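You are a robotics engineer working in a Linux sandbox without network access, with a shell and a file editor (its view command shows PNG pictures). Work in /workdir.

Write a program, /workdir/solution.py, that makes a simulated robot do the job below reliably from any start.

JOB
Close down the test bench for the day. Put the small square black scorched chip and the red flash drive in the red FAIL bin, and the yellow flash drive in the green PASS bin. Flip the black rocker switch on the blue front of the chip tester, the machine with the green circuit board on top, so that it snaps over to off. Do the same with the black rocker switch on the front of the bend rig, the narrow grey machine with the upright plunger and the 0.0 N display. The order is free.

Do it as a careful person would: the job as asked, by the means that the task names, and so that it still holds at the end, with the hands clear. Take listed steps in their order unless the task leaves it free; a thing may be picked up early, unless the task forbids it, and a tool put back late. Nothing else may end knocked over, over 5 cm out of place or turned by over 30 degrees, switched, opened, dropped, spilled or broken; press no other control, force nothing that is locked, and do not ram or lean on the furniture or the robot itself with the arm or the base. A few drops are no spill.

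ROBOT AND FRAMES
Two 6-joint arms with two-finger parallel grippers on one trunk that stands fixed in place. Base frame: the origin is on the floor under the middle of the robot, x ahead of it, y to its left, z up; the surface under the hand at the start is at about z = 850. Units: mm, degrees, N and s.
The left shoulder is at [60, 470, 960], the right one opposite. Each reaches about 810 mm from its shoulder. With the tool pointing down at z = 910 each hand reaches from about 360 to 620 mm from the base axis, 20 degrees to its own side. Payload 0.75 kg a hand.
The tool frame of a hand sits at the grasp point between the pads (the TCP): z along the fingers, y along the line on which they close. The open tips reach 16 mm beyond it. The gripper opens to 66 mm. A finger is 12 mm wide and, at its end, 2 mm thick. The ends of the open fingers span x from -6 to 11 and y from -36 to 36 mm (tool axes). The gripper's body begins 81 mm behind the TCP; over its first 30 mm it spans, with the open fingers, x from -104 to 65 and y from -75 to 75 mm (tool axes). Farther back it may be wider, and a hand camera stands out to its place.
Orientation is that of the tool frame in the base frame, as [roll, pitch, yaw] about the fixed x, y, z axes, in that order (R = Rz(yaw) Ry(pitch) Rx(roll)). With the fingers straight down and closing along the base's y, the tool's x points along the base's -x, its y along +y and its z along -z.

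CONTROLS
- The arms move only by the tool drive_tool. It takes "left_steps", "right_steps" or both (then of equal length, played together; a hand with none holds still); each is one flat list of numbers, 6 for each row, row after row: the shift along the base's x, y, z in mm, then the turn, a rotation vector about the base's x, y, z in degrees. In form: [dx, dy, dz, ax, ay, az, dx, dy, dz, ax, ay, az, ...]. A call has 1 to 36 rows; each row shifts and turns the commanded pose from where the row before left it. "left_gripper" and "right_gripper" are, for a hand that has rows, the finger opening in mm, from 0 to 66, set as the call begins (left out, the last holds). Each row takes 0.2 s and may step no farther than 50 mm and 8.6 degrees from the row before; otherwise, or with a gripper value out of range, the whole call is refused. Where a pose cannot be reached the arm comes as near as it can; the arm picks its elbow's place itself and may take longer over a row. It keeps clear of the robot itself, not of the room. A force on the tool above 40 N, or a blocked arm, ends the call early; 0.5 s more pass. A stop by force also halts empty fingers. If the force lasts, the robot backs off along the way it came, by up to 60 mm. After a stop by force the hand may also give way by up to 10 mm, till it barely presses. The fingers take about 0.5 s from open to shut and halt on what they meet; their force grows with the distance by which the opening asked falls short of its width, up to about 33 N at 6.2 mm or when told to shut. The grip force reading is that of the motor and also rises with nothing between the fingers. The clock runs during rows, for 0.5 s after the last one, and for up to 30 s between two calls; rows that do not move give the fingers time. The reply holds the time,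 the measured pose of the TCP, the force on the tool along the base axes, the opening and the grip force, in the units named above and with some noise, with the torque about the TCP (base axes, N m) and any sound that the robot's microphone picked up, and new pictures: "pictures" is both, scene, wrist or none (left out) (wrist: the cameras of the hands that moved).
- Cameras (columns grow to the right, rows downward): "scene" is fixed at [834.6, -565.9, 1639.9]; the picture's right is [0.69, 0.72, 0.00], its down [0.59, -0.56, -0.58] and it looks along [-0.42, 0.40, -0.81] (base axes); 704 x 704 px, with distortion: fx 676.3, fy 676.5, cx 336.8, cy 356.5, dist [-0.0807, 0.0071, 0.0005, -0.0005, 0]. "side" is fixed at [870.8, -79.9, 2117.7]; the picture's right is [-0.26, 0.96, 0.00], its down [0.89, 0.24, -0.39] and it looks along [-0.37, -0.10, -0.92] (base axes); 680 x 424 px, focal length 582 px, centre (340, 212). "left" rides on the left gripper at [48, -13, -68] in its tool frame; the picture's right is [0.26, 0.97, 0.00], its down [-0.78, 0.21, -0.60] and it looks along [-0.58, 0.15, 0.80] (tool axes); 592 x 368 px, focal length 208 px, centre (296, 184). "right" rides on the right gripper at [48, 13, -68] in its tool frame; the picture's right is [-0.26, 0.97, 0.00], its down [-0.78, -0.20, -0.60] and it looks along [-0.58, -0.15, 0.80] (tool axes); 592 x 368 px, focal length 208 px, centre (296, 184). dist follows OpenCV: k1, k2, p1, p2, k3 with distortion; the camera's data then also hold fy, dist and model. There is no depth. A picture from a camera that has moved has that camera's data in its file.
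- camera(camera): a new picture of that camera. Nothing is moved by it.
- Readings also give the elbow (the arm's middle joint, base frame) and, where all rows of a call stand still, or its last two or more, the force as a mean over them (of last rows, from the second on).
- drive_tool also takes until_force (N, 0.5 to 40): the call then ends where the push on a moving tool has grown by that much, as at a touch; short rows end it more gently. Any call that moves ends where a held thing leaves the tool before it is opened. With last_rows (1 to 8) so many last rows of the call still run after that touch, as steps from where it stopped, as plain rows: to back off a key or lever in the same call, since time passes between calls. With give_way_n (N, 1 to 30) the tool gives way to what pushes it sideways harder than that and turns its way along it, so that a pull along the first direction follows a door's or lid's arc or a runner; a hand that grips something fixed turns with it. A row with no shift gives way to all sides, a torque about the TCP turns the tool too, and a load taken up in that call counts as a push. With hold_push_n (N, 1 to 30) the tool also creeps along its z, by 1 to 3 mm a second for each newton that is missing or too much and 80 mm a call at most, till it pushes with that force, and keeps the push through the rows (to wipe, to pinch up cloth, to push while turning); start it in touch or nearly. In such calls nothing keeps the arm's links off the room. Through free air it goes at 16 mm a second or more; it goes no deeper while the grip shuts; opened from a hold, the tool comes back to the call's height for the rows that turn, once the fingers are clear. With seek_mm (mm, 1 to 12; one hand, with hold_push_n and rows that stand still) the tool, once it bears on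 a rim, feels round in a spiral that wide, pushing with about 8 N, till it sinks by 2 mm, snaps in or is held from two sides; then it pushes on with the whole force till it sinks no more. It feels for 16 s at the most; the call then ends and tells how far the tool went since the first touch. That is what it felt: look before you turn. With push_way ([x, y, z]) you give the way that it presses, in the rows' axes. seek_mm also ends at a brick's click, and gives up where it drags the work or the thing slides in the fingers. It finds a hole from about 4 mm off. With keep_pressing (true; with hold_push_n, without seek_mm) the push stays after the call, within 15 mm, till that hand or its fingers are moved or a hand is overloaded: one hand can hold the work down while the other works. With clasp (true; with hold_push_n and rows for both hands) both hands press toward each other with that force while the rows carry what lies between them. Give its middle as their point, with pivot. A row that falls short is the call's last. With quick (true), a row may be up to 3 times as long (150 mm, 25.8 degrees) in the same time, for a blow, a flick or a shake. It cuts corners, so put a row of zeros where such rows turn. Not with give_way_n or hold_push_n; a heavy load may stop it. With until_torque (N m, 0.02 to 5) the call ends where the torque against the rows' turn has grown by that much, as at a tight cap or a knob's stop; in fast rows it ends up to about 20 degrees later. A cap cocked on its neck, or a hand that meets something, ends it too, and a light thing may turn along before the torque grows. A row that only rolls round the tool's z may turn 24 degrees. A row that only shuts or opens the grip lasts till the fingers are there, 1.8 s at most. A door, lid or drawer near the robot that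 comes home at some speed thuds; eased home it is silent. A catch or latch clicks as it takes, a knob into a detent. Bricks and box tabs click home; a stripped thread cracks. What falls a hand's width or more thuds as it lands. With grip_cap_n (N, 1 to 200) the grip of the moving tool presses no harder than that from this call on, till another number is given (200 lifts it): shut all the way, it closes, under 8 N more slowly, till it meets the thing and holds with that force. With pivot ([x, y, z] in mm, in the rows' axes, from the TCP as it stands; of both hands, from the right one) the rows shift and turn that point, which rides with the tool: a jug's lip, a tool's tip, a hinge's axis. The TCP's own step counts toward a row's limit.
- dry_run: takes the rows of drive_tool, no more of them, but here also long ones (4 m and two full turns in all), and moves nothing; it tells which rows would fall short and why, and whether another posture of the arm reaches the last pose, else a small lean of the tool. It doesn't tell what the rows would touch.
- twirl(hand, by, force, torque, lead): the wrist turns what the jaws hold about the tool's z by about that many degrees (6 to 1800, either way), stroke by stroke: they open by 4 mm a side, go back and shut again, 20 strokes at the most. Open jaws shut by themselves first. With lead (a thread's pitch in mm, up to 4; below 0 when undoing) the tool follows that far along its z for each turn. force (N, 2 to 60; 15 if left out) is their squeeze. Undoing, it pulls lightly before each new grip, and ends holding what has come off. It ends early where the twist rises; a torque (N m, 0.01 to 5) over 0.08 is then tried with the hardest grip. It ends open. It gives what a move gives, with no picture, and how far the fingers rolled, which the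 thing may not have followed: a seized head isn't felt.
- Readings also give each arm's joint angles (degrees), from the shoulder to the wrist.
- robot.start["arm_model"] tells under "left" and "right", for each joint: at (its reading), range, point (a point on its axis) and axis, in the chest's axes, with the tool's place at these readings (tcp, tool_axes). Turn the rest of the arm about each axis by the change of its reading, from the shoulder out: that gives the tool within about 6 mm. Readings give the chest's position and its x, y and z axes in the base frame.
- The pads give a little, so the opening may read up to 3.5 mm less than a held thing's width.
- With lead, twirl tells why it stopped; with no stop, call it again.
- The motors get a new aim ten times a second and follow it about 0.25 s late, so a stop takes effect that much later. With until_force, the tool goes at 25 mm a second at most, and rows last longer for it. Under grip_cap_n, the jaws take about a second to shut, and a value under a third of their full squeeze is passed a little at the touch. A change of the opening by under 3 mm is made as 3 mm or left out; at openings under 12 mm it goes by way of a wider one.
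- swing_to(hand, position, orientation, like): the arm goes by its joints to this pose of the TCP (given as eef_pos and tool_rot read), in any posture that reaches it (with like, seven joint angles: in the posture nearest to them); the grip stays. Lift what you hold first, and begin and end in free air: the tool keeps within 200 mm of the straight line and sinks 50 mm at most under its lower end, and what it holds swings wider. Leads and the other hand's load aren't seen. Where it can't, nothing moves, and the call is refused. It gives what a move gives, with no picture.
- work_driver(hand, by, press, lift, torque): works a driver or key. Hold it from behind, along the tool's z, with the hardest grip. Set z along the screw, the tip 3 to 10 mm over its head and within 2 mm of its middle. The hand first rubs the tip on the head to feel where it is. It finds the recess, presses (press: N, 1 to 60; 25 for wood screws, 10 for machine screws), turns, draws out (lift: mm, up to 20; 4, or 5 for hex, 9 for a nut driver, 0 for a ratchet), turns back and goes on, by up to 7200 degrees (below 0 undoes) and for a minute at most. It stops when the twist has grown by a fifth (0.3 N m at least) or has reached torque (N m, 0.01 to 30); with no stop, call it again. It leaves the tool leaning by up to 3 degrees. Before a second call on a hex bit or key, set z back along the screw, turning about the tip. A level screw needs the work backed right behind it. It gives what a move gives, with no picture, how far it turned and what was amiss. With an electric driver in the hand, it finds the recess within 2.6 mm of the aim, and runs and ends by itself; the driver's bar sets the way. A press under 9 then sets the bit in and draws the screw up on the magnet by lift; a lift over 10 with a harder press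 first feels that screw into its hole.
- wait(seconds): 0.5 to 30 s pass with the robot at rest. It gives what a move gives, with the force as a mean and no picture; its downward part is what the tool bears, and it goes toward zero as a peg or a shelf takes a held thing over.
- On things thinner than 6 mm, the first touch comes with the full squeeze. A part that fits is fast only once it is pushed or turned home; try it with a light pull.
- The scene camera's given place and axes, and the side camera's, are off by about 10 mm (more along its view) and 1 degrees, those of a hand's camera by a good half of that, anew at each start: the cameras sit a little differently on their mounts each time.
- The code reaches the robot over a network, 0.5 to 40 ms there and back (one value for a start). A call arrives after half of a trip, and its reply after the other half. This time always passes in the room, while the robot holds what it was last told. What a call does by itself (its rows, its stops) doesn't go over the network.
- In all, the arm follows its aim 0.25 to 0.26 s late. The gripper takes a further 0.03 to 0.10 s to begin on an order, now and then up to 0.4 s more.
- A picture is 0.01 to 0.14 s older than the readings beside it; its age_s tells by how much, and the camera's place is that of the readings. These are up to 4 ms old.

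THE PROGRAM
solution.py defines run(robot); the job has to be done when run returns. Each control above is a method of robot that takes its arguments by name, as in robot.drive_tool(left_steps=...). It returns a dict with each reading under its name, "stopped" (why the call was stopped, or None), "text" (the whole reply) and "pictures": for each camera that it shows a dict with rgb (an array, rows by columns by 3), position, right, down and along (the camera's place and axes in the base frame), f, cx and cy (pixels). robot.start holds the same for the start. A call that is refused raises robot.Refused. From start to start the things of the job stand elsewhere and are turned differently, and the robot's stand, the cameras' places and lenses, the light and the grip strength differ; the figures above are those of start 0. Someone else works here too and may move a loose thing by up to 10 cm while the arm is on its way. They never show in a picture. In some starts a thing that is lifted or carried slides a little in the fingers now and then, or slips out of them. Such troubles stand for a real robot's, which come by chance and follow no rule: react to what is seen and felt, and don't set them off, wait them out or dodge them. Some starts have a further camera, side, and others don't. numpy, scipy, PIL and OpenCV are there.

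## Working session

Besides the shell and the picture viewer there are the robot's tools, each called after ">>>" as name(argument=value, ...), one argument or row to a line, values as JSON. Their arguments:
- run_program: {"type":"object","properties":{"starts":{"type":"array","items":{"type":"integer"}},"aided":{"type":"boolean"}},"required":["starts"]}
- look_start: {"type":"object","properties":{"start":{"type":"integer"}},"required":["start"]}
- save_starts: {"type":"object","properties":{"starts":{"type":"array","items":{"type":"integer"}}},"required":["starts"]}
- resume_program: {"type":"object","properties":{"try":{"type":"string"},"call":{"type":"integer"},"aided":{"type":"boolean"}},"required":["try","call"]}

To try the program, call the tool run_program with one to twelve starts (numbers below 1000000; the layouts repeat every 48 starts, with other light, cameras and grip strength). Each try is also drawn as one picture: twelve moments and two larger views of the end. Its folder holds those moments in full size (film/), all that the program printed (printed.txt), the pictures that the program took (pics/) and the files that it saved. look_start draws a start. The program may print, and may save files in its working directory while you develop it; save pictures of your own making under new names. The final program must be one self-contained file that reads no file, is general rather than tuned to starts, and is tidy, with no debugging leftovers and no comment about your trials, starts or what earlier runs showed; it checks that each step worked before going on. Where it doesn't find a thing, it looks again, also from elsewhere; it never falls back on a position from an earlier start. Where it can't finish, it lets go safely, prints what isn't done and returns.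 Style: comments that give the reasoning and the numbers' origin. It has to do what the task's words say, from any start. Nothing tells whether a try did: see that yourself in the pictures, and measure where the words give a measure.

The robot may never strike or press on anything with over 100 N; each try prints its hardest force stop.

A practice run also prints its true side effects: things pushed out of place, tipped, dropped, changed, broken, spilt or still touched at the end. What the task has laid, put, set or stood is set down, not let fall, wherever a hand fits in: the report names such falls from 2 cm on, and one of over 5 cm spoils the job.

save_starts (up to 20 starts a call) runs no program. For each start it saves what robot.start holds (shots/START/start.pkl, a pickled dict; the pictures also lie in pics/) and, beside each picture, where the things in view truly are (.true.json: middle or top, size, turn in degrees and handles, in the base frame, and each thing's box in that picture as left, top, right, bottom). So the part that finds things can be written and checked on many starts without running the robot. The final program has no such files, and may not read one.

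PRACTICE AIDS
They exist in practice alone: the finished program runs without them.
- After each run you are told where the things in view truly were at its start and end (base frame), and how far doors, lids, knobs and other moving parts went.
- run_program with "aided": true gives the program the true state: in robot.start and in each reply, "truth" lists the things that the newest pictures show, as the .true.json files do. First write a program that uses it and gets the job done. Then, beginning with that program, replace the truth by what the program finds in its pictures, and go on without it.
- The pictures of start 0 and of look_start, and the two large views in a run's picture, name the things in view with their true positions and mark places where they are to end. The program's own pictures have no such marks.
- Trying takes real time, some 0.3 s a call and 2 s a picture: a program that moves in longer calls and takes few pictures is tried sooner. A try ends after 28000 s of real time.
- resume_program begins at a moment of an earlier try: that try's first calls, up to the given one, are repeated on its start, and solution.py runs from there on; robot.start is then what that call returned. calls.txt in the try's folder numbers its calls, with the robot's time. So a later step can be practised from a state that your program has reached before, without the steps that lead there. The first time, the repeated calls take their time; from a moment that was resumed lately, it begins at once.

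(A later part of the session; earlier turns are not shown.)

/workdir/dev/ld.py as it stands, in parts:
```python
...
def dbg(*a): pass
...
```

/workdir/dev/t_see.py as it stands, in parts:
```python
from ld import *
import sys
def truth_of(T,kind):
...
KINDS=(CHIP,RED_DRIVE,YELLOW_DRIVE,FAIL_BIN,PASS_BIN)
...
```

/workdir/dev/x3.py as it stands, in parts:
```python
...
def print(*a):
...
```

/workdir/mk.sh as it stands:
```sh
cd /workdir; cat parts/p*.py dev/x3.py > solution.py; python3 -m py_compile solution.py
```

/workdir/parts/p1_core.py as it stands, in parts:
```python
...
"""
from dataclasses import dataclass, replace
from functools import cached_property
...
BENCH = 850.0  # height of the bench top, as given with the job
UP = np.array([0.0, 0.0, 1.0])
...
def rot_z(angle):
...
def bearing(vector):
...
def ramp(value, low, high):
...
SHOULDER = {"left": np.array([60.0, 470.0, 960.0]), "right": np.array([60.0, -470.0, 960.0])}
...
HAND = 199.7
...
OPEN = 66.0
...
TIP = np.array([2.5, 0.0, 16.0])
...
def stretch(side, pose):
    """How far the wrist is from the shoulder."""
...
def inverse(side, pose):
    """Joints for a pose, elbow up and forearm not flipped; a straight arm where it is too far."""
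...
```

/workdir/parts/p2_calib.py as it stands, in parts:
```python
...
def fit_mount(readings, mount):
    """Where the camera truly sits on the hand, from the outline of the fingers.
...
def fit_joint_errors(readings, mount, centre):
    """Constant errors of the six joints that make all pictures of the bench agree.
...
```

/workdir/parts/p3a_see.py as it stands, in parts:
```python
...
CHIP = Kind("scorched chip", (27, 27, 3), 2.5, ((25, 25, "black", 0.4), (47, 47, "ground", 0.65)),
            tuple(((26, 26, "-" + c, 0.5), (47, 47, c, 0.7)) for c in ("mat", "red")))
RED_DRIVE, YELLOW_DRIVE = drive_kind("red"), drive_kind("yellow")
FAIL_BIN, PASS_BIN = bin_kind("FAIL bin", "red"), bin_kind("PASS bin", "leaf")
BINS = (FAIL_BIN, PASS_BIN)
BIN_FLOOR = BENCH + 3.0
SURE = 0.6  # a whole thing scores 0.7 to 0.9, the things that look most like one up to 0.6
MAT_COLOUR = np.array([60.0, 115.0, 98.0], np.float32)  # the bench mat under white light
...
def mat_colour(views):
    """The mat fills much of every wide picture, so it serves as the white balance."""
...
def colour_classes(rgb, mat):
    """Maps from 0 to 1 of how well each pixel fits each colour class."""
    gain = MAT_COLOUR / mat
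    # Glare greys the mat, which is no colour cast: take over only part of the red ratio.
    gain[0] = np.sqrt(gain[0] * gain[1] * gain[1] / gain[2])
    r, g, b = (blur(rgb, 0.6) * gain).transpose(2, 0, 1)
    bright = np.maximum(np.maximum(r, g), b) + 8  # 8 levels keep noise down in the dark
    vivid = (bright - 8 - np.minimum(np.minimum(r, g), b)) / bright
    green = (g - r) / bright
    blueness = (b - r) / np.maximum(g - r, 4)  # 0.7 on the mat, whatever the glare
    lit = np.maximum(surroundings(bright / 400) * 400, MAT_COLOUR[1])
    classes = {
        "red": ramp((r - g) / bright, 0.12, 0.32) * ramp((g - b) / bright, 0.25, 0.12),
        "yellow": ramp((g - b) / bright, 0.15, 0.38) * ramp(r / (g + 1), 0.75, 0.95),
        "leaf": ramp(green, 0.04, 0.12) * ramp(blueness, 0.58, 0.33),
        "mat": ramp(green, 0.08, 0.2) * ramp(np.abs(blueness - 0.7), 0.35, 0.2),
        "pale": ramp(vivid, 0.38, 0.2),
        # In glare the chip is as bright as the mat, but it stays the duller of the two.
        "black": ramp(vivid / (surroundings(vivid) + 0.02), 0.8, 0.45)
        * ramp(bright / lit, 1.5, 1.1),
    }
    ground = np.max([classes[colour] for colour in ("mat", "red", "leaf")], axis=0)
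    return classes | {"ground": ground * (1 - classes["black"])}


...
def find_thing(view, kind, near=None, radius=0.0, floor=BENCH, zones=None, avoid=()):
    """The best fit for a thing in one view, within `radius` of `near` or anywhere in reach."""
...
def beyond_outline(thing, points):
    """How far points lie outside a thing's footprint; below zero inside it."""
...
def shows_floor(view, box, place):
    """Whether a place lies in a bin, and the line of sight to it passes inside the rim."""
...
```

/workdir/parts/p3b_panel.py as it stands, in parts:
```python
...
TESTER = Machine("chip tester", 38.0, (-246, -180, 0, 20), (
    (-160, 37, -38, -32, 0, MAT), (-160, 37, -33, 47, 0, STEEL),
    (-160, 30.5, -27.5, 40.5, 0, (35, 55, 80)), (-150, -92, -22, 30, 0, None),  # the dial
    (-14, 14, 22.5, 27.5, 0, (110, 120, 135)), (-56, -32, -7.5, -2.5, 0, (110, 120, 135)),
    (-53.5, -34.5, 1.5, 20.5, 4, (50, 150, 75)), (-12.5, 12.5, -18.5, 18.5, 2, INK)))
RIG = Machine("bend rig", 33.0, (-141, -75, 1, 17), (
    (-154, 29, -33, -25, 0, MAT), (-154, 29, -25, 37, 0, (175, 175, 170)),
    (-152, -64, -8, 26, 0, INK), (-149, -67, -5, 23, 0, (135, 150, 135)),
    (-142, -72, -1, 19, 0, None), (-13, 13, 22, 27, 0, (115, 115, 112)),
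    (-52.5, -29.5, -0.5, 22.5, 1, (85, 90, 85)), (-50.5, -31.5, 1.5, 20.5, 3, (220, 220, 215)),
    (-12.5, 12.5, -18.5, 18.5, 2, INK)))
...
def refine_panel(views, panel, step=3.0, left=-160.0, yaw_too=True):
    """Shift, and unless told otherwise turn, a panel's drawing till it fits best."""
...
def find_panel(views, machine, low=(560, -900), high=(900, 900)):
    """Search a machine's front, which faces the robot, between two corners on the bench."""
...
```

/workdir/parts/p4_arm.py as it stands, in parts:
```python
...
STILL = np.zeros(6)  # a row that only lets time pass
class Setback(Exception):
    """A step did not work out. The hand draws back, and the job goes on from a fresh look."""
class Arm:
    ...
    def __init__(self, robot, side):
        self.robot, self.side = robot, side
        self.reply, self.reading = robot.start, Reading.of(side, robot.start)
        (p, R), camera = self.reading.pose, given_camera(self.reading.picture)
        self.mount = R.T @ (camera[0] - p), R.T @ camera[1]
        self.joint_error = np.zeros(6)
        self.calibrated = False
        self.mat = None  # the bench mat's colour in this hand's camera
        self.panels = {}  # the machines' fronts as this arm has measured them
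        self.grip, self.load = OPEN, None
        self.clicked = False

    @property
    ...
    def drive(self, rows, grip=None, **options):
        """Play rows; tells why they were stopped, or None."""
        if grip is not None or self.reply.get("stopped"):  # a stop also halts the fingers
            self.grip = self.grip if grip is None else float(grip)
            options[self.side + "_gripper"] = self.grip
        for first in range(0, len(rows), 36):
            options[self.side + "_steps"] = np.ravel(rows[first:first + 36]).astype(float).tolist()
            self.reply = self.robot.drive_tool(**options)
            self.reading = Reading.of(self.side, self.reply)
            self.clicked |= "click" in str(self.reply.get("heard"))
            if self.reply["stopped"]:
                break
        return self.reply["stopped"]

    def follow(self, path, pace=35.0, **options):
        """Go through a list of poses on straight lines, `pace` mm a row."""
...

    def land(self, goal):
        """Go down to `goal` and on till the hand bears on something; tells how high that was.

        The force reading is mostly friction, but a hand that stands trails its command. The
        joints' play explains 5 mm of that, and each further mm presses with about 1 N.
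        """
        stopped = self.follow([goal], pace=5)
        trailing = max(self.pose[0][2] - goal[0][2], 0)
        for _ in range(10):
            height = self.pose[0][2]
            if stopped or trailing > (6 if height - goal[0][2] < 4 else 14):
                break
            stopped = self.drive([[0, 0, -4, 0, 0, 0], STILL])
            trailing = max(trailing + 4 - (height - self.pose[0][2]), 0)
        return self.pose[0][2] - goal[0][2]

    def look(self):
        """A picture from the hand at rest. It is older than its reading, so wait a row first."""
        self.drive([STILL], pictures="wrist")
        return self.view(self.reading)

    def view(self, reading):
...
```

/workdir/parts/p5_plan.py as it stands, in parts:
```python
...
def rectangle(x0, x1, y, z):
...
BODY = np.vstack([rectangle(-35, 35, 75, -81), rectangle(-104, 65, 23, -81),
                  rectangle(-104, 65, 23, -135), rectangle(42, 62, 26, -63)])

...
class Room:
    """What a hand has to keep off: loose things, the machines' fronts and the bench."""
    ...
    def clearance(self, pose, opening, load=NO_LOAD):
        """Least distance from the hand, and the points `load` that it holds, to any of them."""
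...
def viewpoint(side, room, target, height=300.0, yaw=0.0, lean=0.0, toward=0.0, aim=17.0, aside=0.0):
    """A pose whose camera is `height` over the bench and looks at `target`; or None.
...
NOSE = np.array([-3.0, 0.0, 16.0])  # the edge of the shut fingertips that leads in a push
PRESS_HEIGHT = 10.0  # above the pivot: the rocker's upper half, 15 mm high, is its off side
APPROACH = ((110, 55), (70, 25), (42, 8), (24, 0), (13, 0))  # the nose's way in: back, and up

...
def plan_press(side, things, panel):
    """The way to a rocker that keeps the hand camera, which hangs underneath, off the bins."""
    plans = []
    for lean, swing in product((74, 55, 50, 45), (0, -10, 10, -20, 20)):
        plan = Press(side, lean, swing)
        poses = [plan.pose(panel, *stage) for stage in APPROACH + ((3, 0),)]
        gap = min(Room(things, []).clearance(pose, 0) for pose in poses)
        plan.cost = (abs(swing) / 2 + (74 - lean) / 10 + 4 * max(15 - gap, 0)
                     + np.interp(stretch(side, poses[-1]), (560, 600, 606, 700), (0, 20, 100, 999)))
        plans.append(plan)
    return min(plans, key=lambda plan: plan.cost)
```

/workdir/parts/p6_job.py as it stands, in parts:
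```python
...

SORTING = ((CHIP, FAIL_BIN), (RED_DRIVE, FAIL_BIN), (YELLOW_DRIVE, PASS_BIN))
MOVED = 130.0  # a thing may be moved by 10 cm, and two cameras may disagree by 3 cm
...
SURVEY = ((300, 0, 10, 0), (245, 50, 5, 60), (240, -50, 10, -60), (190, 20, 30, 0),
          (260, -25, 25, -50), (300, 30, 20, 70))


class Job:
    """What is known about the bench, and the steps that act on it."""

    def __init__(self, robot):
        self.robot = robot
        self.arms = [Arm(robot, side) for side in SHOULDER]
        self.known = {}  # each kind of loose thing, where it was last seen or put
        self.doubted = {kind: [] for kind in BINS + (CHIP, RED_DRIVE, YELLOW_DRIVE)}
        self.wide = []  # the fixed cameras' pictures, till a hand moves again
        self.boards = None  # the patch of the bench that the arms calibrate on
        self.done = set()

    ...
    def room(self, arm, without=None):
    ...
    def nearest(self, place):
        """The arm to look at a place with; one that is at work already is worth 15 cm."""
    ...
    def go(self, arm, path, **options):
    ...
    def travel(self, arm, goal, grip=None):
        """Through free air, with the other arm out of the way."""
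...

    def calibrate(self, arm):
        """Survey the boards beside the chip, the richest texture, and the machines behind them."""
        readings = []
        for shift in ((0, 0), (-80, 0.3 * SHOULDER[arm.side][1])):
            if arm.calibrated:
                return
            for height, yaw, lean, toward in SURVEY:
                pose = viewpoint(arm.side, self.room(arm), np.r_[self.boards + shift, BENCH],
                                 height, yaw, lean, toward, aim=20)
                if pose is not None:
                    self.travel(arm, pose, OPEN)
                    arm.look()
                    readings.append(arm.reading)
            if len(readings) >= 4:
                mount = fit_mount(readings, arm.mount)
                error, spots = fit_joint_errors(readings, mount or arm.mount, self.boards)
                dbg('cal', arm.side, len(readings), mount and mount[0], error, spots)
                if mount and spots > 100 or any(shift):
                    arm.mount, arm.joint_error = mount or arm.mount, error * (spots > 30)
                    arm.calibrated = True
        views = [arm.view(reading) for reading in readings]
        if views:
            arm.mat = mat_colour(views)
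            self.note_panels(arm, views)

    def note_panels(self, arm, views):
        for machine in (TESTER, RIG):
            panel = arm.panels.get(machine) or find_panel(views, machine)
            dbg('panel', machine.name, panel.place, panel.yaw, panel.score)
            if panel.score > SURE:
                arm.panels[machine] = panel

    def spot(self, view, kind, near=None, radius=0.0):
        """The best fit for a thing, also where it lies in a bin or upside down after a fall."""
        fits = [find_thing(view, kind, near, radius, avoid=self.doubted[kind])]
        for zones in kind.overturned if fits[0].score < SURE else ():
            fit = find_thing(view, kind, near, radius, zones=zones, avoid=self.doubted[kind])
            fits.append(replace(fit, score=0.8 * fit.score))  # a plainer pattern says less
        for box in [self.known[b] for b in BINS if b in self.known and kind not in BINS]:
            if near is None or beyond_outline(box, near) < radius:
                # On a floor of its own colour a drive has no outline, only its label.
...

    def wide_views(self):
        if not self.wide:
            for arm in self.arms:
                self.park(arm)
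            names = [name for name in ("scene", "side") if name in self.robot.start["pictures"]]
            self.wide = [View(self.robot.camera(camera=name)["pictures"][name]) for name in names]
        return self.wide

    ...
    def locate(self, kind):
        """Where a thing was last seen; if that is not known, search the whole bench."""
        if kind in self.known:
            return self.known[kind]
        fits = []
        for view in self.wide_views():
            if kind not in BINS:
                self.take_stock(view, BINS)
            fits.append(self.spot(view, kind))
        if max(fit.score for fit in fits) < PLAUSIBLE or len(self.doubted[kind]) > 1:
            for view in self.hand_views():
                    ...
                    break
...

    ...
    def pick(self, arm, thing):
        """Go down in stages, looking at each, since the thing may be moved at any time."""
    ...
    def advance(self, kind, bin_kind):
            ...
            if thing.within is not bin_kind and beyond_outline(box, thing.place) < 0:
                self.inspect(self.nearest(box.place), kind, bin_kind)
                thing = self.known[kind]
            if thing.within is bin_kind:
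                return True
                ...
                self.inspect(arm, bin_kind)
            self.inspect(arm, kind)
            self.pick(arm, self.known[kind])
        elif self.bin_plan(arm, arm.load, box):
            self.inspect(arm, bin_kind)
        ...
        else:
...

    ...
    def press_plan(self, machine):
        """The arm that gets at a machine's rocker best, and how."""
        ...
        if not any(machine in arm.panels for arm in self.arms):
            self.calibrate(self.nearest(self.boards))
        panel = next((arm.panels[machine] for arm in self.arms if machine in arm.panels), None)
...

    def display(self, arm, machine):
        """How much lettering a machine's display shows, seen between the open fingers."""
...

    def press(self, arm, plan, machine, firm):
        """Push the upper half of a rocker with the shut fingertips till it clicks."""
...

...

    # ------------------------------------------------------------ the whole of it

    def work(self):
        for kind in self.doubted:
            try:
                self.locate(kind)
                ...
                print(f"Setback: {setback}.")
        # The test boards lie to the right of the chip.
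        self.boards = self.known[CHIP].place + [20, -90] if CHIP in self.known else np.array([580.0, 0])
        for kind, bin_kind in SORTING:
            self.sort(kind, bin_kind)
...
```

```bash
cd /workdir && python3 - <<'E'
def sub(f,*pairs):
    s=open(f).read()
    for a,b in pairs:
        assert s.count(a)==1,(f,a,s.count(a))
        s=s.replace(a,b)
    open(f,'w').write(s)
open('dev/sub.py','w').write('''def sub(f,*pairs):
    f='/workdir/parts/'+f; s=open(f).read()
    for a,b in pairs:
        assert s.count(a)==1,(f,a,s.count(a))
        s=s.replace(a,b)
    open(f,'w').write(s)
def between(f,a,b,new):
    f='/workdir/parts/'+f; s=open(f).read(); i=s.index(a); j=s.index(b,i) if b else len(s)
    open(f,'w').write(s[:i]+new+s[j:])
''')
E
cd dev; python3 - <<'E'
from sub import *
sub('p1_core.py',('from dataclasses import','import re\nfrom dataclasses import'))
sub('p3a_see.py',('''"pale": ramp(vivid, 0.38, 0.2),''','''"pale": ramp(vivid, 0.38, 0.2) * ramp(bright, 90, 130),'''),
('''BINS = (FAIL_BIN, PASS_BIN)
''','''BINS = (FAIL_BIN, PASS_BIN)
LABEL_ON_RED = ((33, 12, "pale", 0.3), (47, 27, "red", 0.5))  # the red drive in the red bin
'''))
sub('p4_arm.py',('''        self.clicked = False
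''','''        self.clicked, self.hardest = False, 0.0  # what a push has sounded and felt like
'''),
('''            if self.reply["stopped"]:
                break
''','''            if self.reply["stopped"]:
                force = re.search(r"at (\\d+) N", self.reply["stopped"])
                self.hardest = max(self.hardest, float(force[1]) if force else 0)
                break
'''))
between('p4_arm.py','    def land(','    def look(','''    def land(self, goal):
        """Go down to `goal` and on till the hand bears on something; tells how high that was.

        The force reading is mostly friction, but a hand that stands trails its command. The
        joints' play explains 5 mm of that, and each further mm presses with 1 to 3 N, which is
        taken back at the end so that the fingers drag nothing along.
        """
        stopped = self.follow([goal], pace=5)
        trailing = max(self.pose[0][2] - goal[0][2], 0)
        for _ in range(12):
            height = self.pose[0][2]
            if stopped or trailing > (5 if height - goal[0][2] < 3 else 14):
                break
            stopped = self.drive([[0, 0, -3, 0, 0, 0], STILL])
            trailing = max(trailing + 3 - (height - self.pose[0][2]), 0)
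        height = self.pose[0][2] - goal[0][2]
        if not stopped:
            self.drive([[0, 0, max(trailing - 1, 0), 0, 0, 0]])
        return height

''')
sub('p5_plan.py',('''rectangle(-104, 65, 23, -135), rectangle(42, 62, 26, -63)])''','''rectangle(-104, 65, 23, -135), rectangle(40, 56, 24, -62),
                  rectangle(40, 65, 24, -75)])'''),
('APPROACH = ((110, 55), (70, 25), (42, 8), (24, 0), (13, 0))','APPROACH = ((110, 60), (75, 35), (48, 16), (30, 5), (18, 0))'),
('product((74, 55, 50, 45), (0, -10, 10, -20, 20))','product((74, 55, 51, 48, 45), (0, -10, 10, -20, 20))'),
("""                     + np.interp(stretch(side, poses[-1]), (560, 600, 606, 700), (0, 20, 100, 999)))""",
"""                     + np.interp(stretch(side, poses[-1]), (560, 602, 606, 700), (0, 20, 99, 999)))"""))

sub('p6_job.py',('''          (260, -25, 25, -50), (300, 30, 20, 70))''','''          (260, -25, 25, -50), (280, -60, 0, 0), (300, 30, 20, 70), (200, 65, 10, 0))'''),
('''        self.boards = None  # the patch of the bench that the arms calibrate on
''','''        self.focus = np.array([550.0, 0.0])  # the middle of the work, once the chip is found
'''))
between('p6_job.py','    def calibrate(','    def wide_views(','''    def calibrate(self, arm):
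        """Survey the bench toward the work, which also shows the machines behind it."""
        if arm.calibrated:
            return
        shoulder = SHOULDER[arm.side][:2]
        way = np.clip(bearing(self.focus - shoulder), -35, 35)  # further round lies no bench
        readings = []
        for reach, way in ((520, way), (430, way / 3)):
            centre = shoulder + reach * rot_z(way)[:2, 0]
            for look in SURVEY:
                pose = viewpoint(arm.side, self.room(arm), np.r_[centre, BENCH], *look)
                if pose is not None:
                    self.travel(arm, pose, OPEN)
                    arm.look()
                    readings.append(arm.reading)
            mount = fit_mount(readings, arm.mount)
            error, spots = fit_joint_errors(readings, mount or arm.mount, centre)
            dbg('cal', arm.side, len(readings), mount and mount[0], error, spots)
            if mount and spots > 80:
                break
        # A fit that rests on a handful of spots is worse than none.
        arm.mount, arm.joint_error, arm.calibrated = mount or arm.mount, error * (spots > 30), True
        views = [arm.view(reading) for reading in readings]
        arm.mat = mat_colour(views)
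        self.note_panels(arm, views)

    def note_panels(self, arm, views):
        for machine in (TESTER, RIG):
            if machine not in arm.panels:
                panel = find_panel(views, machine)
                dbg('panel', machine.name, panel.place, round(panel.yaw, 1), round(panel.score, 2))
                if panel.score > 0.67:  # the fronts score about 0.8, their neighbours below 0.6
                    arm.panels[machine] = panel

    def spot(self, view, kind, near=None, radius=0.0):
        """The best fit for a thing, also where it lies in a bin or upside down after a fall."""
        fits = [find_thing(view, kind, near, radius, avoid=self.doubted[kind])]
        for zones in kind.overturned if fits[0].score < SURE else ():
            fit = find_thing(view, kind, near, radius, zones=zones, avoid=self.doubted[kind])
            fits.append(replace(fit, score=0.8 * fit.score))  # a plainer pattern says less
        for box in [self.known[b] for b in BINS if b in self.known and kind not in BINS]:
            if near is None or beyond_outline(box, near) < radius:
                zones = LABEL_ON_RED if (kind, box.kind) == (RED_DRIVE, FAIL_BIN) else None
                place, reach = (near, radius) if 0 < radius < 80 else (box.place, 80)
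                fit = find_thing(view, kind, place, reach, BIN_FLOOR, zones)
                if shows_floor(view, box, fit.place):
                    fit.within = box.kind if box.view is view else None
                    fits = [f for f in fits if beyond_outline(box, f.place) > 0] + [fit]
        return max(fits, key=lambda fit: fit.score)

    def take_stock(self, view, wanted=None):
        """Renew the place of all that a view shows well, the bins first. A small thing counts
        as moved only if it is the one that the view was taken for."""
        for kind in [kind for kind in KINDS if kind in self.known]:
            radius = MOVED if kind is wanted or kind in BINS else 40
            fit = self.spot(view, kind, self.known[kind].place, radius)
            if fit.score >= SURE or kind is wanted: dbg('   see', kind.name, fit.place, round(fit.yaw), round(fit.score, 2), fit.within and fit.within.name)
            if fit.score >= SURE:
                self.known[kind] = fit

    def inspect(self, arm, kind):
        """Measure a thing, and what is round it, from above with the arm that is going to act."""
        self.calibrate(arm)
        last = self.known[kind]
        for look in LOADED_LOOKS if arm.load else LOOKS:
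            pose = viewpoint(arm.side, self.room(arm), np.r_[last.place, BENCH], *look)
            if pose is not None:
                self.travel(arm, pose, None if arm.load else OPEN)
                self.take_stock(arm.look(), kind)
                if self.known[kind] is not last:
                    return self.known[kind]
        del self.known[kind]
        if last.view:
            self.doubted[kind].append(last.place)
        raise Setback(f"the {kind.name} is not where it was thought to be")

''')
sub('p6_job.py',('''

class Job:''','''# Views of one thing, the second from more nearly overhead; past a load, the camera looks aside.
LOOKS = ((300,), (220, 35, -15, 0))
LOADED_LOOKS = ((300, 0, 0, 0, 17, 28), (300, 0, 0, 0, 17, -28))


class Job:'''),
('''SORTING = (''','''KINDS = (FAIL_BIN, PASS_BIN, CHIP, RED_DRIVE, YELLOW_DRIVE)
SORTING = ('''),
('{kind: [] for kind in BINS + (CHIP, RED_DRIVE, YELLOW_DRIVE)}','{kind: [] for kind in KINDS}  # places that a closer look ruled out'),
('''            if kind not in BINS:
                self.take_stock(view, BINS)
''','''            self.take_stock(view)
'''),
('''                self.inspect(self.nearest(box.place), kind, bin_kind)
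                thing = self.known[kind]
''','''                thing = self.inspect(self.nearest(box.place), kind)
'''),
('''            self.inspect(arm, kind)
            self.pick(arm, self.known[kind])
''','''            self.pick(arm, self.inspect(arm, kind))
'''),
('self.calibrate(self.nearest(self.boards))','self.calibrate(self.nearest(self.focus))'),
('''        for kind in self.doubted:
            try:''','''        for kind in KINDS:
            try:'''),
('''        # The test boards lie to the right of the chip.
        self.boards = self.known[CHIP].place + [20, -90] if CHIP in self.known else np.array([580.0, 0])
''','''        if CHIP in self.known:
            self.focus = self.known[CHIP].place - [0, 40]  # the boards lie to its right
'''))
between('p6_job.py','    def press(self','    # ------------------------------------------------------------ the whole','''    def aim(self, arm, plan, panel):
        """Bring the shut fingertips up to a rocker, measuring it again on the way."""
        self.travel(arm, plan.pose(panel, *APPROACH[0]), 50)
        for stage in APPROACH[1:3]:
            self.go(arm, [plan.pose(panel, *stage)], pace=12)
            seen = refine_panel([arm.look()], panel, 1.5, -62, yaw_too=False)
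            dbg('   refine', seen.place - panel.place, round(seen.score, 2), arm.pose[0] - plan.pose(panel, *stage)[0])
            if seen.score > SURE and np.linalg.norm(seen.place - panel.place) < 15:
                panel = seen
        arm.drive([STILL] * 4, grip=0)
        for stage in APPROACH[3:]:
            arm.follow([plan.pose(panel, *stage)], pace=8)
            dbg('   stage', stage, arm.pose[0] - plan.pose(panel, *stage)[0], arm.reading.joints)
        return panel

    def push(self, arm, plan, panel, touch, lead):
        """Push toward the upper half of a rocker, and tell where the nose got to.

        The first push creeps. At this reach friction alone reads 20 to 35 N, so the stop at
        40 N may end it too soon; a later one then goes `lead` N past that touch in a single row.
        """
        way, target = plan.way(panel), plan.nose(panel, 0, 0)
        # The joints give by the square of their lever: about 2 N a mm with the wrist 16 cm over
        # the fingertips, 14 N a mm with the arm stretched out flat.
        give = (arm.pose[1][2, 2] * (HAND + TIP[2])) ** 2 / 60e3
        arm.clicked, arm.hardest, trailing = False, 0.0, 0.0
        for _ in range(25):
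            nose = arm.pose[0] + arm.pose[1] @ NOSE
            left = (target - nose) @ way
            steer = np.clip(target - nose - left * way, -1.5, 1.5) * (left > 10)
            dbg('   push', round(left, 1), target - nose - left * way, round(trailing, 1), arm.reply[arm.side + '_wrist_force'])
            step = 2 if touch is None else np.clip((touch - nose) @ way + 2 + lead * give, 2, 45)
            stopped = arm.drive([np.r_[step * way + steer, 0, 0, 0], STILL])
            ahead = (arm.pose[0] + arm.pose[1] @ NOSE - nose) @ way
            trailing = max(trailing + step - ahead, 0)
            if arm.clicked or stopped or touch is not None or trailing > 3 + 25 * give or left < -6:
                break
        dbg('   end', round(left - ahead, 1), 'step', round(step, 1), 'give', round(give, 2), arm.reply[arm.side + '_wrist_force'])
        return nose + max(ahead, 0) * way

    def press(self, arm, plan, machine, touch, lead):
        panel = arm.panels[machine]
        dbg('press', plan, np.hypot(*(panel.place - SHOULDER[arm.side])[:2]), lead)
        reached = self.push(arm, plan, self.aim(arm, plan, panel), touch, lead)
        # Drawing back lets the arm sag by 2 cm, so it goes up at the same time.
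        p, R = arm.pose
        arm.follow([(p - 20 * plan.way(panel) + 25 * UP, R), plan.pose(panel, 90, 70)], pace=12)
        return reached if touch is None or (reached - touch) @ plan.way(panel) > 0 else touch

    def switch_off(self, machine):
        """Press, and go by the display going dark; by the click if the display can't be read."""
        lit, touch, lead = None, None, 0
        for _ in range(8):
            try:
                arm, plan = self.press_plan(machine)
                lit = lit or self.display(arm, machine)
                touch = self.press(arm, plan, machine, touch, lead)
                now = self.display(arm, machine)
                dbg('display', lit, now, arm.clicked)
                if now < lit / 2 if now is not None and lit and lit > 0.035 else arm.clicked:
                    self.done.add(machine)
                    return
                # A switch takes 25 N at most. If more has not done it, feel for it afresh.
                touch, lead = (touch, lead + 8) if arm.hardest < 72 and lead < 32 else (None, 0)
            except Setback as setback:
                print(f"Setback: {setback}.")

''')
E
sed -i 's/^KINDS=.*//' t_see.py; sed -i 's/^import sys$/import sys\nKINDS=(CHIP,RED_DRIVE,YELLOW_DRIVE,FAIL_BIN,PASS_BIN)/' t_see.py
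cat > t_press1.py <<'E'
from t_plan import *
for s in (5,6,22,24,30,33,15):
    W,P=WS[s]; out=f'{s:2d} '
    for p in P:
        t=time.time(); pl=min((plan_press(h,[W[b] for b in BINS],p) for h in SHOULDER),key=lambda q:q.cost)
        out+=f' {pl.side[0]} {pl.lean} {pl.swing} c{pl.cost:.0f} g{Room([W[b] for b in BINS],[]).clearance(pl.pose(p,3,0),0):.0f} {inverse(pl.side,pl.pose(p,3,0)).round()} {stretch(pl.side,pl.pose(p,3,0)):.0f}'
    print(out)
E
python3 t_press1.py; cd ..; sh mk.sh
```

```text
 5  l 74 0 c4 g41 [-28.  51.  52.  -0.  25.   0.] 567 r 74 0 c8 g34 [29. 56. 46.  0. 25.  0.] 578
 6  r 74 0 c72 g2 [29. 70. 30.  0.  7. -0.] 598 r 74 0 c5 g37 [12. 53. 50.  0. 25. -0.] 571
22  l 48 0 c54 g6 [-28.  60.  33.   0.  39.  -0.] 595 r 74 0 c7 g35 [28. 55. 48.  0. 25. -0.] 576
24  r 74 0 c13 g24 [29. 61. 39.  0. 18. -0.] 588 r 74 0 c0 g48 [13. 40. 71.  0. 24. -0.] 526
30  r 74 0 c19 g14 [29. 64. 36. -0. 13.  0.] 592 r 74 0 c0 g46 [13. 43. 67. -0. 24.  0.] 536
33  r 74 0 c13 g23 [21. 61. 39.  0. 18.  0.] 588 r 74 0 c0 g45 [ 4. 45. 64.  0. 25. -0.] 544
15  r 74 0 c7 g26 [25. 54. 48.  0. 25. -0.] 574 r 74 0 c0 g43 [ 6. 46. 62.  0. 24.  0.] 548
```

>>> run_program(
  starts=[6,22,30],
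)

```text
start 6: the program ran to its end; ended at 343 s after 224 calls; force stops 5, the hardest at 40 N; side effects: none; picture: runs/009_start6/film.png
truly, at the start (base frame, mm): chip tester power switch middle [768.0, -81.0, 888.0], turned to 7.0 degrees (shut -7.0, open 7.0); bend rig power switch middle [786.0, -314.0, 883.0], turned to 7.0 degrees (shut -7.0, open 7.0); flash drive middle [365.0, -166.0, 855.0], turned -130.0 degrees; fail bin middle [395.0, -338.0, 875.0], turned 74.0 degrees; flash drive middle [544.0, -192.0, 855.0], turned 73.0 degrees; pass bin middle [396.0, 49.0, 875.0], turned -114.0 degrees; scorched chip middle [588.0, -179.0, 852.0], turned 132.0 degrees; test board middle [618.0, -291.0, 852.0], turned -83.0 degrees; flash module middle [608.0, -437.0, 851.0], turned -81.0 degrees; flash module middle [663.0, -428.0, 851.0], turned -92.0 degrees; memory card middle [621.0, -536.0, 852.0], turned -76.0 degrees; chip tester test dial middle [754.0, 28.0, 894.0], turned to -30.0 degrees (shut -30.0, open 30.0); test board middle [723.0, -288.0, 852.0], turned -90.0 degrees; log book middle [669.0, 286.0, 874.0], turned -84.0 degrees; chip tester start button middle [767.0, -37.0, 899.0], slid to -0.0 (shut 0.0, open 2.0); log book middle [668.0, 286.0, 858.0], turned -83.0 degrees
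truly, at the end (base frame, mm): chip tester power switch middle [768.0, -81.0, 888.0], turned to -6.9 degrees (shut -7.0, open 7.0); bend rig power switch middle [786.0, -314.0, 883.0], turned to -6.9 degrees (shut -7.0, open 7.0); flash drive middle [363.0, -331.0, 858.0], turned -68.0 degrees; fail bin middle [391.0, -340.0, 875.0], turned 75.0 degrees; flash drive middle [383.0, 66.0, 858.0], turned 73.0 degrees; pass bin middle [396.0, 49.0, 875.0], turned -114.0 degrees; scorched chip middle [399.0, -332.0, 855.0], turned 156.0 degrees; flash module middle [608.0, -437.0, 851.0], turned -81.0 degrees; memory card middle [621.0, -536.0, 852.0], turned -76.0 degrees; flash module middle [663.0, -428.0, 851.0], turned -92.0 degrees; test board middle [618.0, -291.0, 852.0], turned -83.0 degrees; cleanroom wiper middle [645.0, -650.0, 853.0], its own corners [[584.0, -604.0, 851.0], [583.0, -609.0, 851.0], [588.0, -611.0, 852.0], [594.0, -606.0, 854.0]], 30% lying open; log book middle [669.0, 286.0, 874.0], turned -84.0 degrees; log book middle [668.0, 286.0, 858.0], turned -83.0 degrees; memory module middle [735.0, -447.0, 852.0], turned -84.0 degrees
truly, parts that move: chip tester power switch turns from -7 (shut) to 7 (open) degrees: 7 at the start, -6.9 to 7 on the way, -6.9 at the end; bend rig power switch turns from -7 (shut) to 7 (open) degrees: 7 at the start, -6.9 to 7 on the way, -6.9 at the end; chip tester test dial turns from -30 (shut) to 30 (open) degrees: -30 at the start, -30 to -30 on the way, -30 at the end; chip tester start button slides from 0 (shut) to 2 (open) mm: -0 at the start, -0 to -0 on the way, -0 at the end; bend rig zero button slides from 0 (shut) to 2 (open) mm: -0 at the start, -0 to -0 on the way, -0 at the end; bend rig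 ram slides from 0 (shut) to 20 (open) mm: -0 at the start, -0 to -0 on the way, -0 at the end; test bench drives drawer slides from 0 (shut) to 380 (open) mm: 0 at the start, 0 to 0 on the way, 0 at the end; chip tester socket lid turns from 0 (shut) to 105 (open) degrees: -0 at the start, -0 to -0 on the way, -0 at the end
Setback: the red flash drive has moved.
The bench is closed down.

start 22: the program ran to its end; ended at 375 s after 228 calls; force stops 0; side effects: none; picture: runs/009_start22/film.png
truly, at the start (base frame, mm): chip tester power switch middle [728.0, 118.0, 888.0], turned to 7.0 degrees (shut -7.0, open 7.0); bend rig power switch middle [720.0, -115.0, 883.0], turned to 7.0 degrees (shut -7.0, open 7.0); flash drive middle [351.0, 205.0, 855.0], turned 109.0 degrees; fail bin middle [423.0, -85.0, 875.0], turned 163.0 degrees; flash drive middle [327.0, 96.0, 855.0], turned 44.0 degrees; pass bin middle [547.0, 179.0, 875.0], turned -76.0 degrees; scorched chip middle [585.0, 42.0, 852.0], turned 115.0 degrees; test board middle [565.0, -74.0, 852.0], turned -89.0 degrees; flash module middle [540.0, -218.0, 851.0], turned -87.0 degrees; flash module middle [595.0, -215.0, 851.0], turned -98.0 degrees; memory card middle [541.0, -318.0, 852.0], turned -82.0 degrees; test board middle [670.0, -83.0, 852.0], turned -96.0 degrees; test bench drives drawer middle [363.0, 153.0, 667.0], slid to 0.0 (shut 0.0, open 380.0)
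truly, at the end (base frame, mm): chip tester power switch middle [728.0, 118.0, 888.0], turned to -7.0 degrees (shut -7.0, open 7.0); bend rig power switch middle [720.0, -115.0, 883.0], turned to -7.0 degrees (shut -7.0, open 7.0); flash drive middle [429.0, -58.0, 859.0], turned 133.0 degrees; fail bin middle [423.0, -85.0, 875.0], turned 163.0 degrees; flash drive middle [531.0, 182.0, 858.0], turned 104.0 degrees; pass bin middle [547.0, 179.0, 875.0], turned -76.0 degrees; scorched chip middle [418.0, -84.0, 855.0], turned -103.0 degrees; cleanroom wiper middle [542.0, -434.0, 853.0], its own corners [[488.0, -381.0, 851.0], [485.0, -387.0, 851.0], [490.0, -389.0, 852.0], [497.0, -385.0, 854.0]], 30% lying open; solid-state drive middle [562.0, -594.0, 855.0], turned 0.0 degrees; memory card middle [541.0, -318.0, 852.0], turned -82.0 degrees; log book middle [670.0, 493.0, 874.0], turned -90.0 degrees; log book middle [669.0, 493.0, 858.0], turned -89.0 degrees; solid-state drive middle [558.0, -699.0, 855.0], turned -3.0 degrees; solvent dispenser middle [672.0, -583.0, 894.0], turned -92.0 degrees; flash module middle [540.0, -218.0, 851.0], turned -87.0 degrees; desiccator nitrogen valve middle [710.0, -533.0, 900.0], turned to -0.0 degrees (shut 0.0, open 90.0)
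truly, parts that move: chip tester power switch turns from -7 (shut) to 7 (open) degrees: 7 at the start, -7 to 7 on the way, -7 at the end; bend rig power switch turns from -7 (shut) to 7 (open) degrees: 7 at the start, -7 to 7 on the way, -7 at the end; test bench drives drawer slides from 0 (shut) to 380 (open) mm: 0 at the start, 0 to 0 on the way, 0 at the end; desiccator nitrogen valve turns from 0 (shut) to 90 (open) degrees: -0 at the start, -0 to -0 on the way, -0 at the end; chip tester test dial turns from -30 (shut) to 30 (open) degrees: -30 at the start, -30 to -30 on the way, -30 at the end; chip tester start button slides from 0 (shut) to 2 (open) mm: -0 at the start, -0 to -0 on the way, -0 at the end; chip tester socket lid turns from 0 (shut) to 105 (open) degrees: -0 at the start, -0 to -0 on the way, -0 at the end; desiccator door turns from 0 (shut) to 105 (open) degrees: 0 at the start, 0 to 0 on the way, 0 at the end
The bench is closed down.

start 30: the program ran to its end; ended at 359 s after 224 calls; force stops 0; side effects: none; picture: runs/009_start30/film.png
truly, at the start (base frame, mm): chip tester power switch middle [753.0, -84.0, 888.0], turned to 7.0 degrees (shut -7.0, open 7.0); bend rig power switch middle [735.0, -317.0, 883.0], turned to 7.0 degrees (shut -7.0, open 7.0); flash drive middle [390.0, -46.0, 855.0], turned 131.0 degrees; fail bin middle [324.0, -227.0, 875.0], turned -87.0 degrees; flash drive middle [542.0, -80.0, 855.0], turned -151.0 degrees; pass bin middle [534.0, 81.0, 875.0], turned -115.0 degrees; scorched chip middle [569.0, -152.0, 852.0], turned -157.0 degrees; test board middle [582.0, -269.0, 852.0], turned -92.0 degrees; flash module middle [551.0, -412.0, 851.0], turned -90.0 degrees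; test bench drives drawer middle [390.0, -33.0, 667.0], slid to 0.0 (shut 0.0, open 380.0)
truly, at the end (base frame, mm): chip tester power switch middle [753.0, -84.0, 888.0], turned to -7.0 degrees (shut -7.0, open 7.0); bend rig power switch middle [735.0, -317.0, 883.0], turned to -7.0 degrees (shut -7.0, open 7.0); flash drive middle [282.0, -226.0, 858.0], turned 76.0 degrees; fail bin middle [314.0, -232.0, 875.0], turned -85.0 degrees; flash drive middle [524.0, 83.0, 858.0], turned -115.0 degrees; pass bin middle [525.0, 87.0, 875.0], turned -115.0 degrees; scorched chip middle [319.0, -230.0, 855.0], turned -90.0 degrees; memory card middle [548.0, -512.0, 852.0], turned -85.0 degrees; flash module middle [551.0, -412.0, 851.0], turned -90.0 degrees; cleanroom wiper middle [544.0, -628.0, 853.0], its own corners [[491.0, -573.0, 851.0], [489.0, -578.0, 851.0], [494.0, -580.0, 852.0], [501.0, -577.0, 854.0]], 30% lying open; flash module middle [606.0, -412.0, 851.0], turned -101.0 degrees; test board middle [582.0, -269.0, 852.0], turned -92.0 degrees; memory module middle [674.0, -442.0, 852.0], turned -93.0 degrees; desiccator door middle [749.0, -605.0, 1114.0], turned to 0.0 degrees (shut 0.0, open 105.0); log book middle [711.0, 293.0, 874.0], turned -93.0 degrees; test board middle [686.0, -282.0, 852.0], turned -99.0 degrees
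truly, parts that move: chip tester power switch turns from -7 (shut) to 7 (open) degrees: 7 at the start, -7 to 7 on the way, -7 at the end; bend rig power switch turns from -7 (shut) to 7 (open) degrees: 7 at the start, -7 to 7 on the way, -7 at the end; test bench drives drawer slides from 0 (shut) to 380 (open) mm: 0 at the start, 0 to 0 on the way, 0 at the end; desiccator door turns from 0 (shut) to 105 (open) degrees: 0 at the start, 0 to 0 on the way, 0 at the end; bend rig zero button slides from 0 (shut) to 2 (open) mm: -0 at the start, -0 to -0 on the way, -0 at the end; bend rig ram slides from 0 (shut) to 20 (open) mm: -0 at the start, -0 to -0 on the way, -0 at the end; chip tester start button slides from 0 (shut) to 2 (open) mm: -0 at the start, -0 to -0 on the way, -0 at the end; chip tester test dial turns from -30 (shut) to 30 (open) degrees: -30 at the start, -30 to -30 on the way, -30 at the end
The bench is closed down.
```

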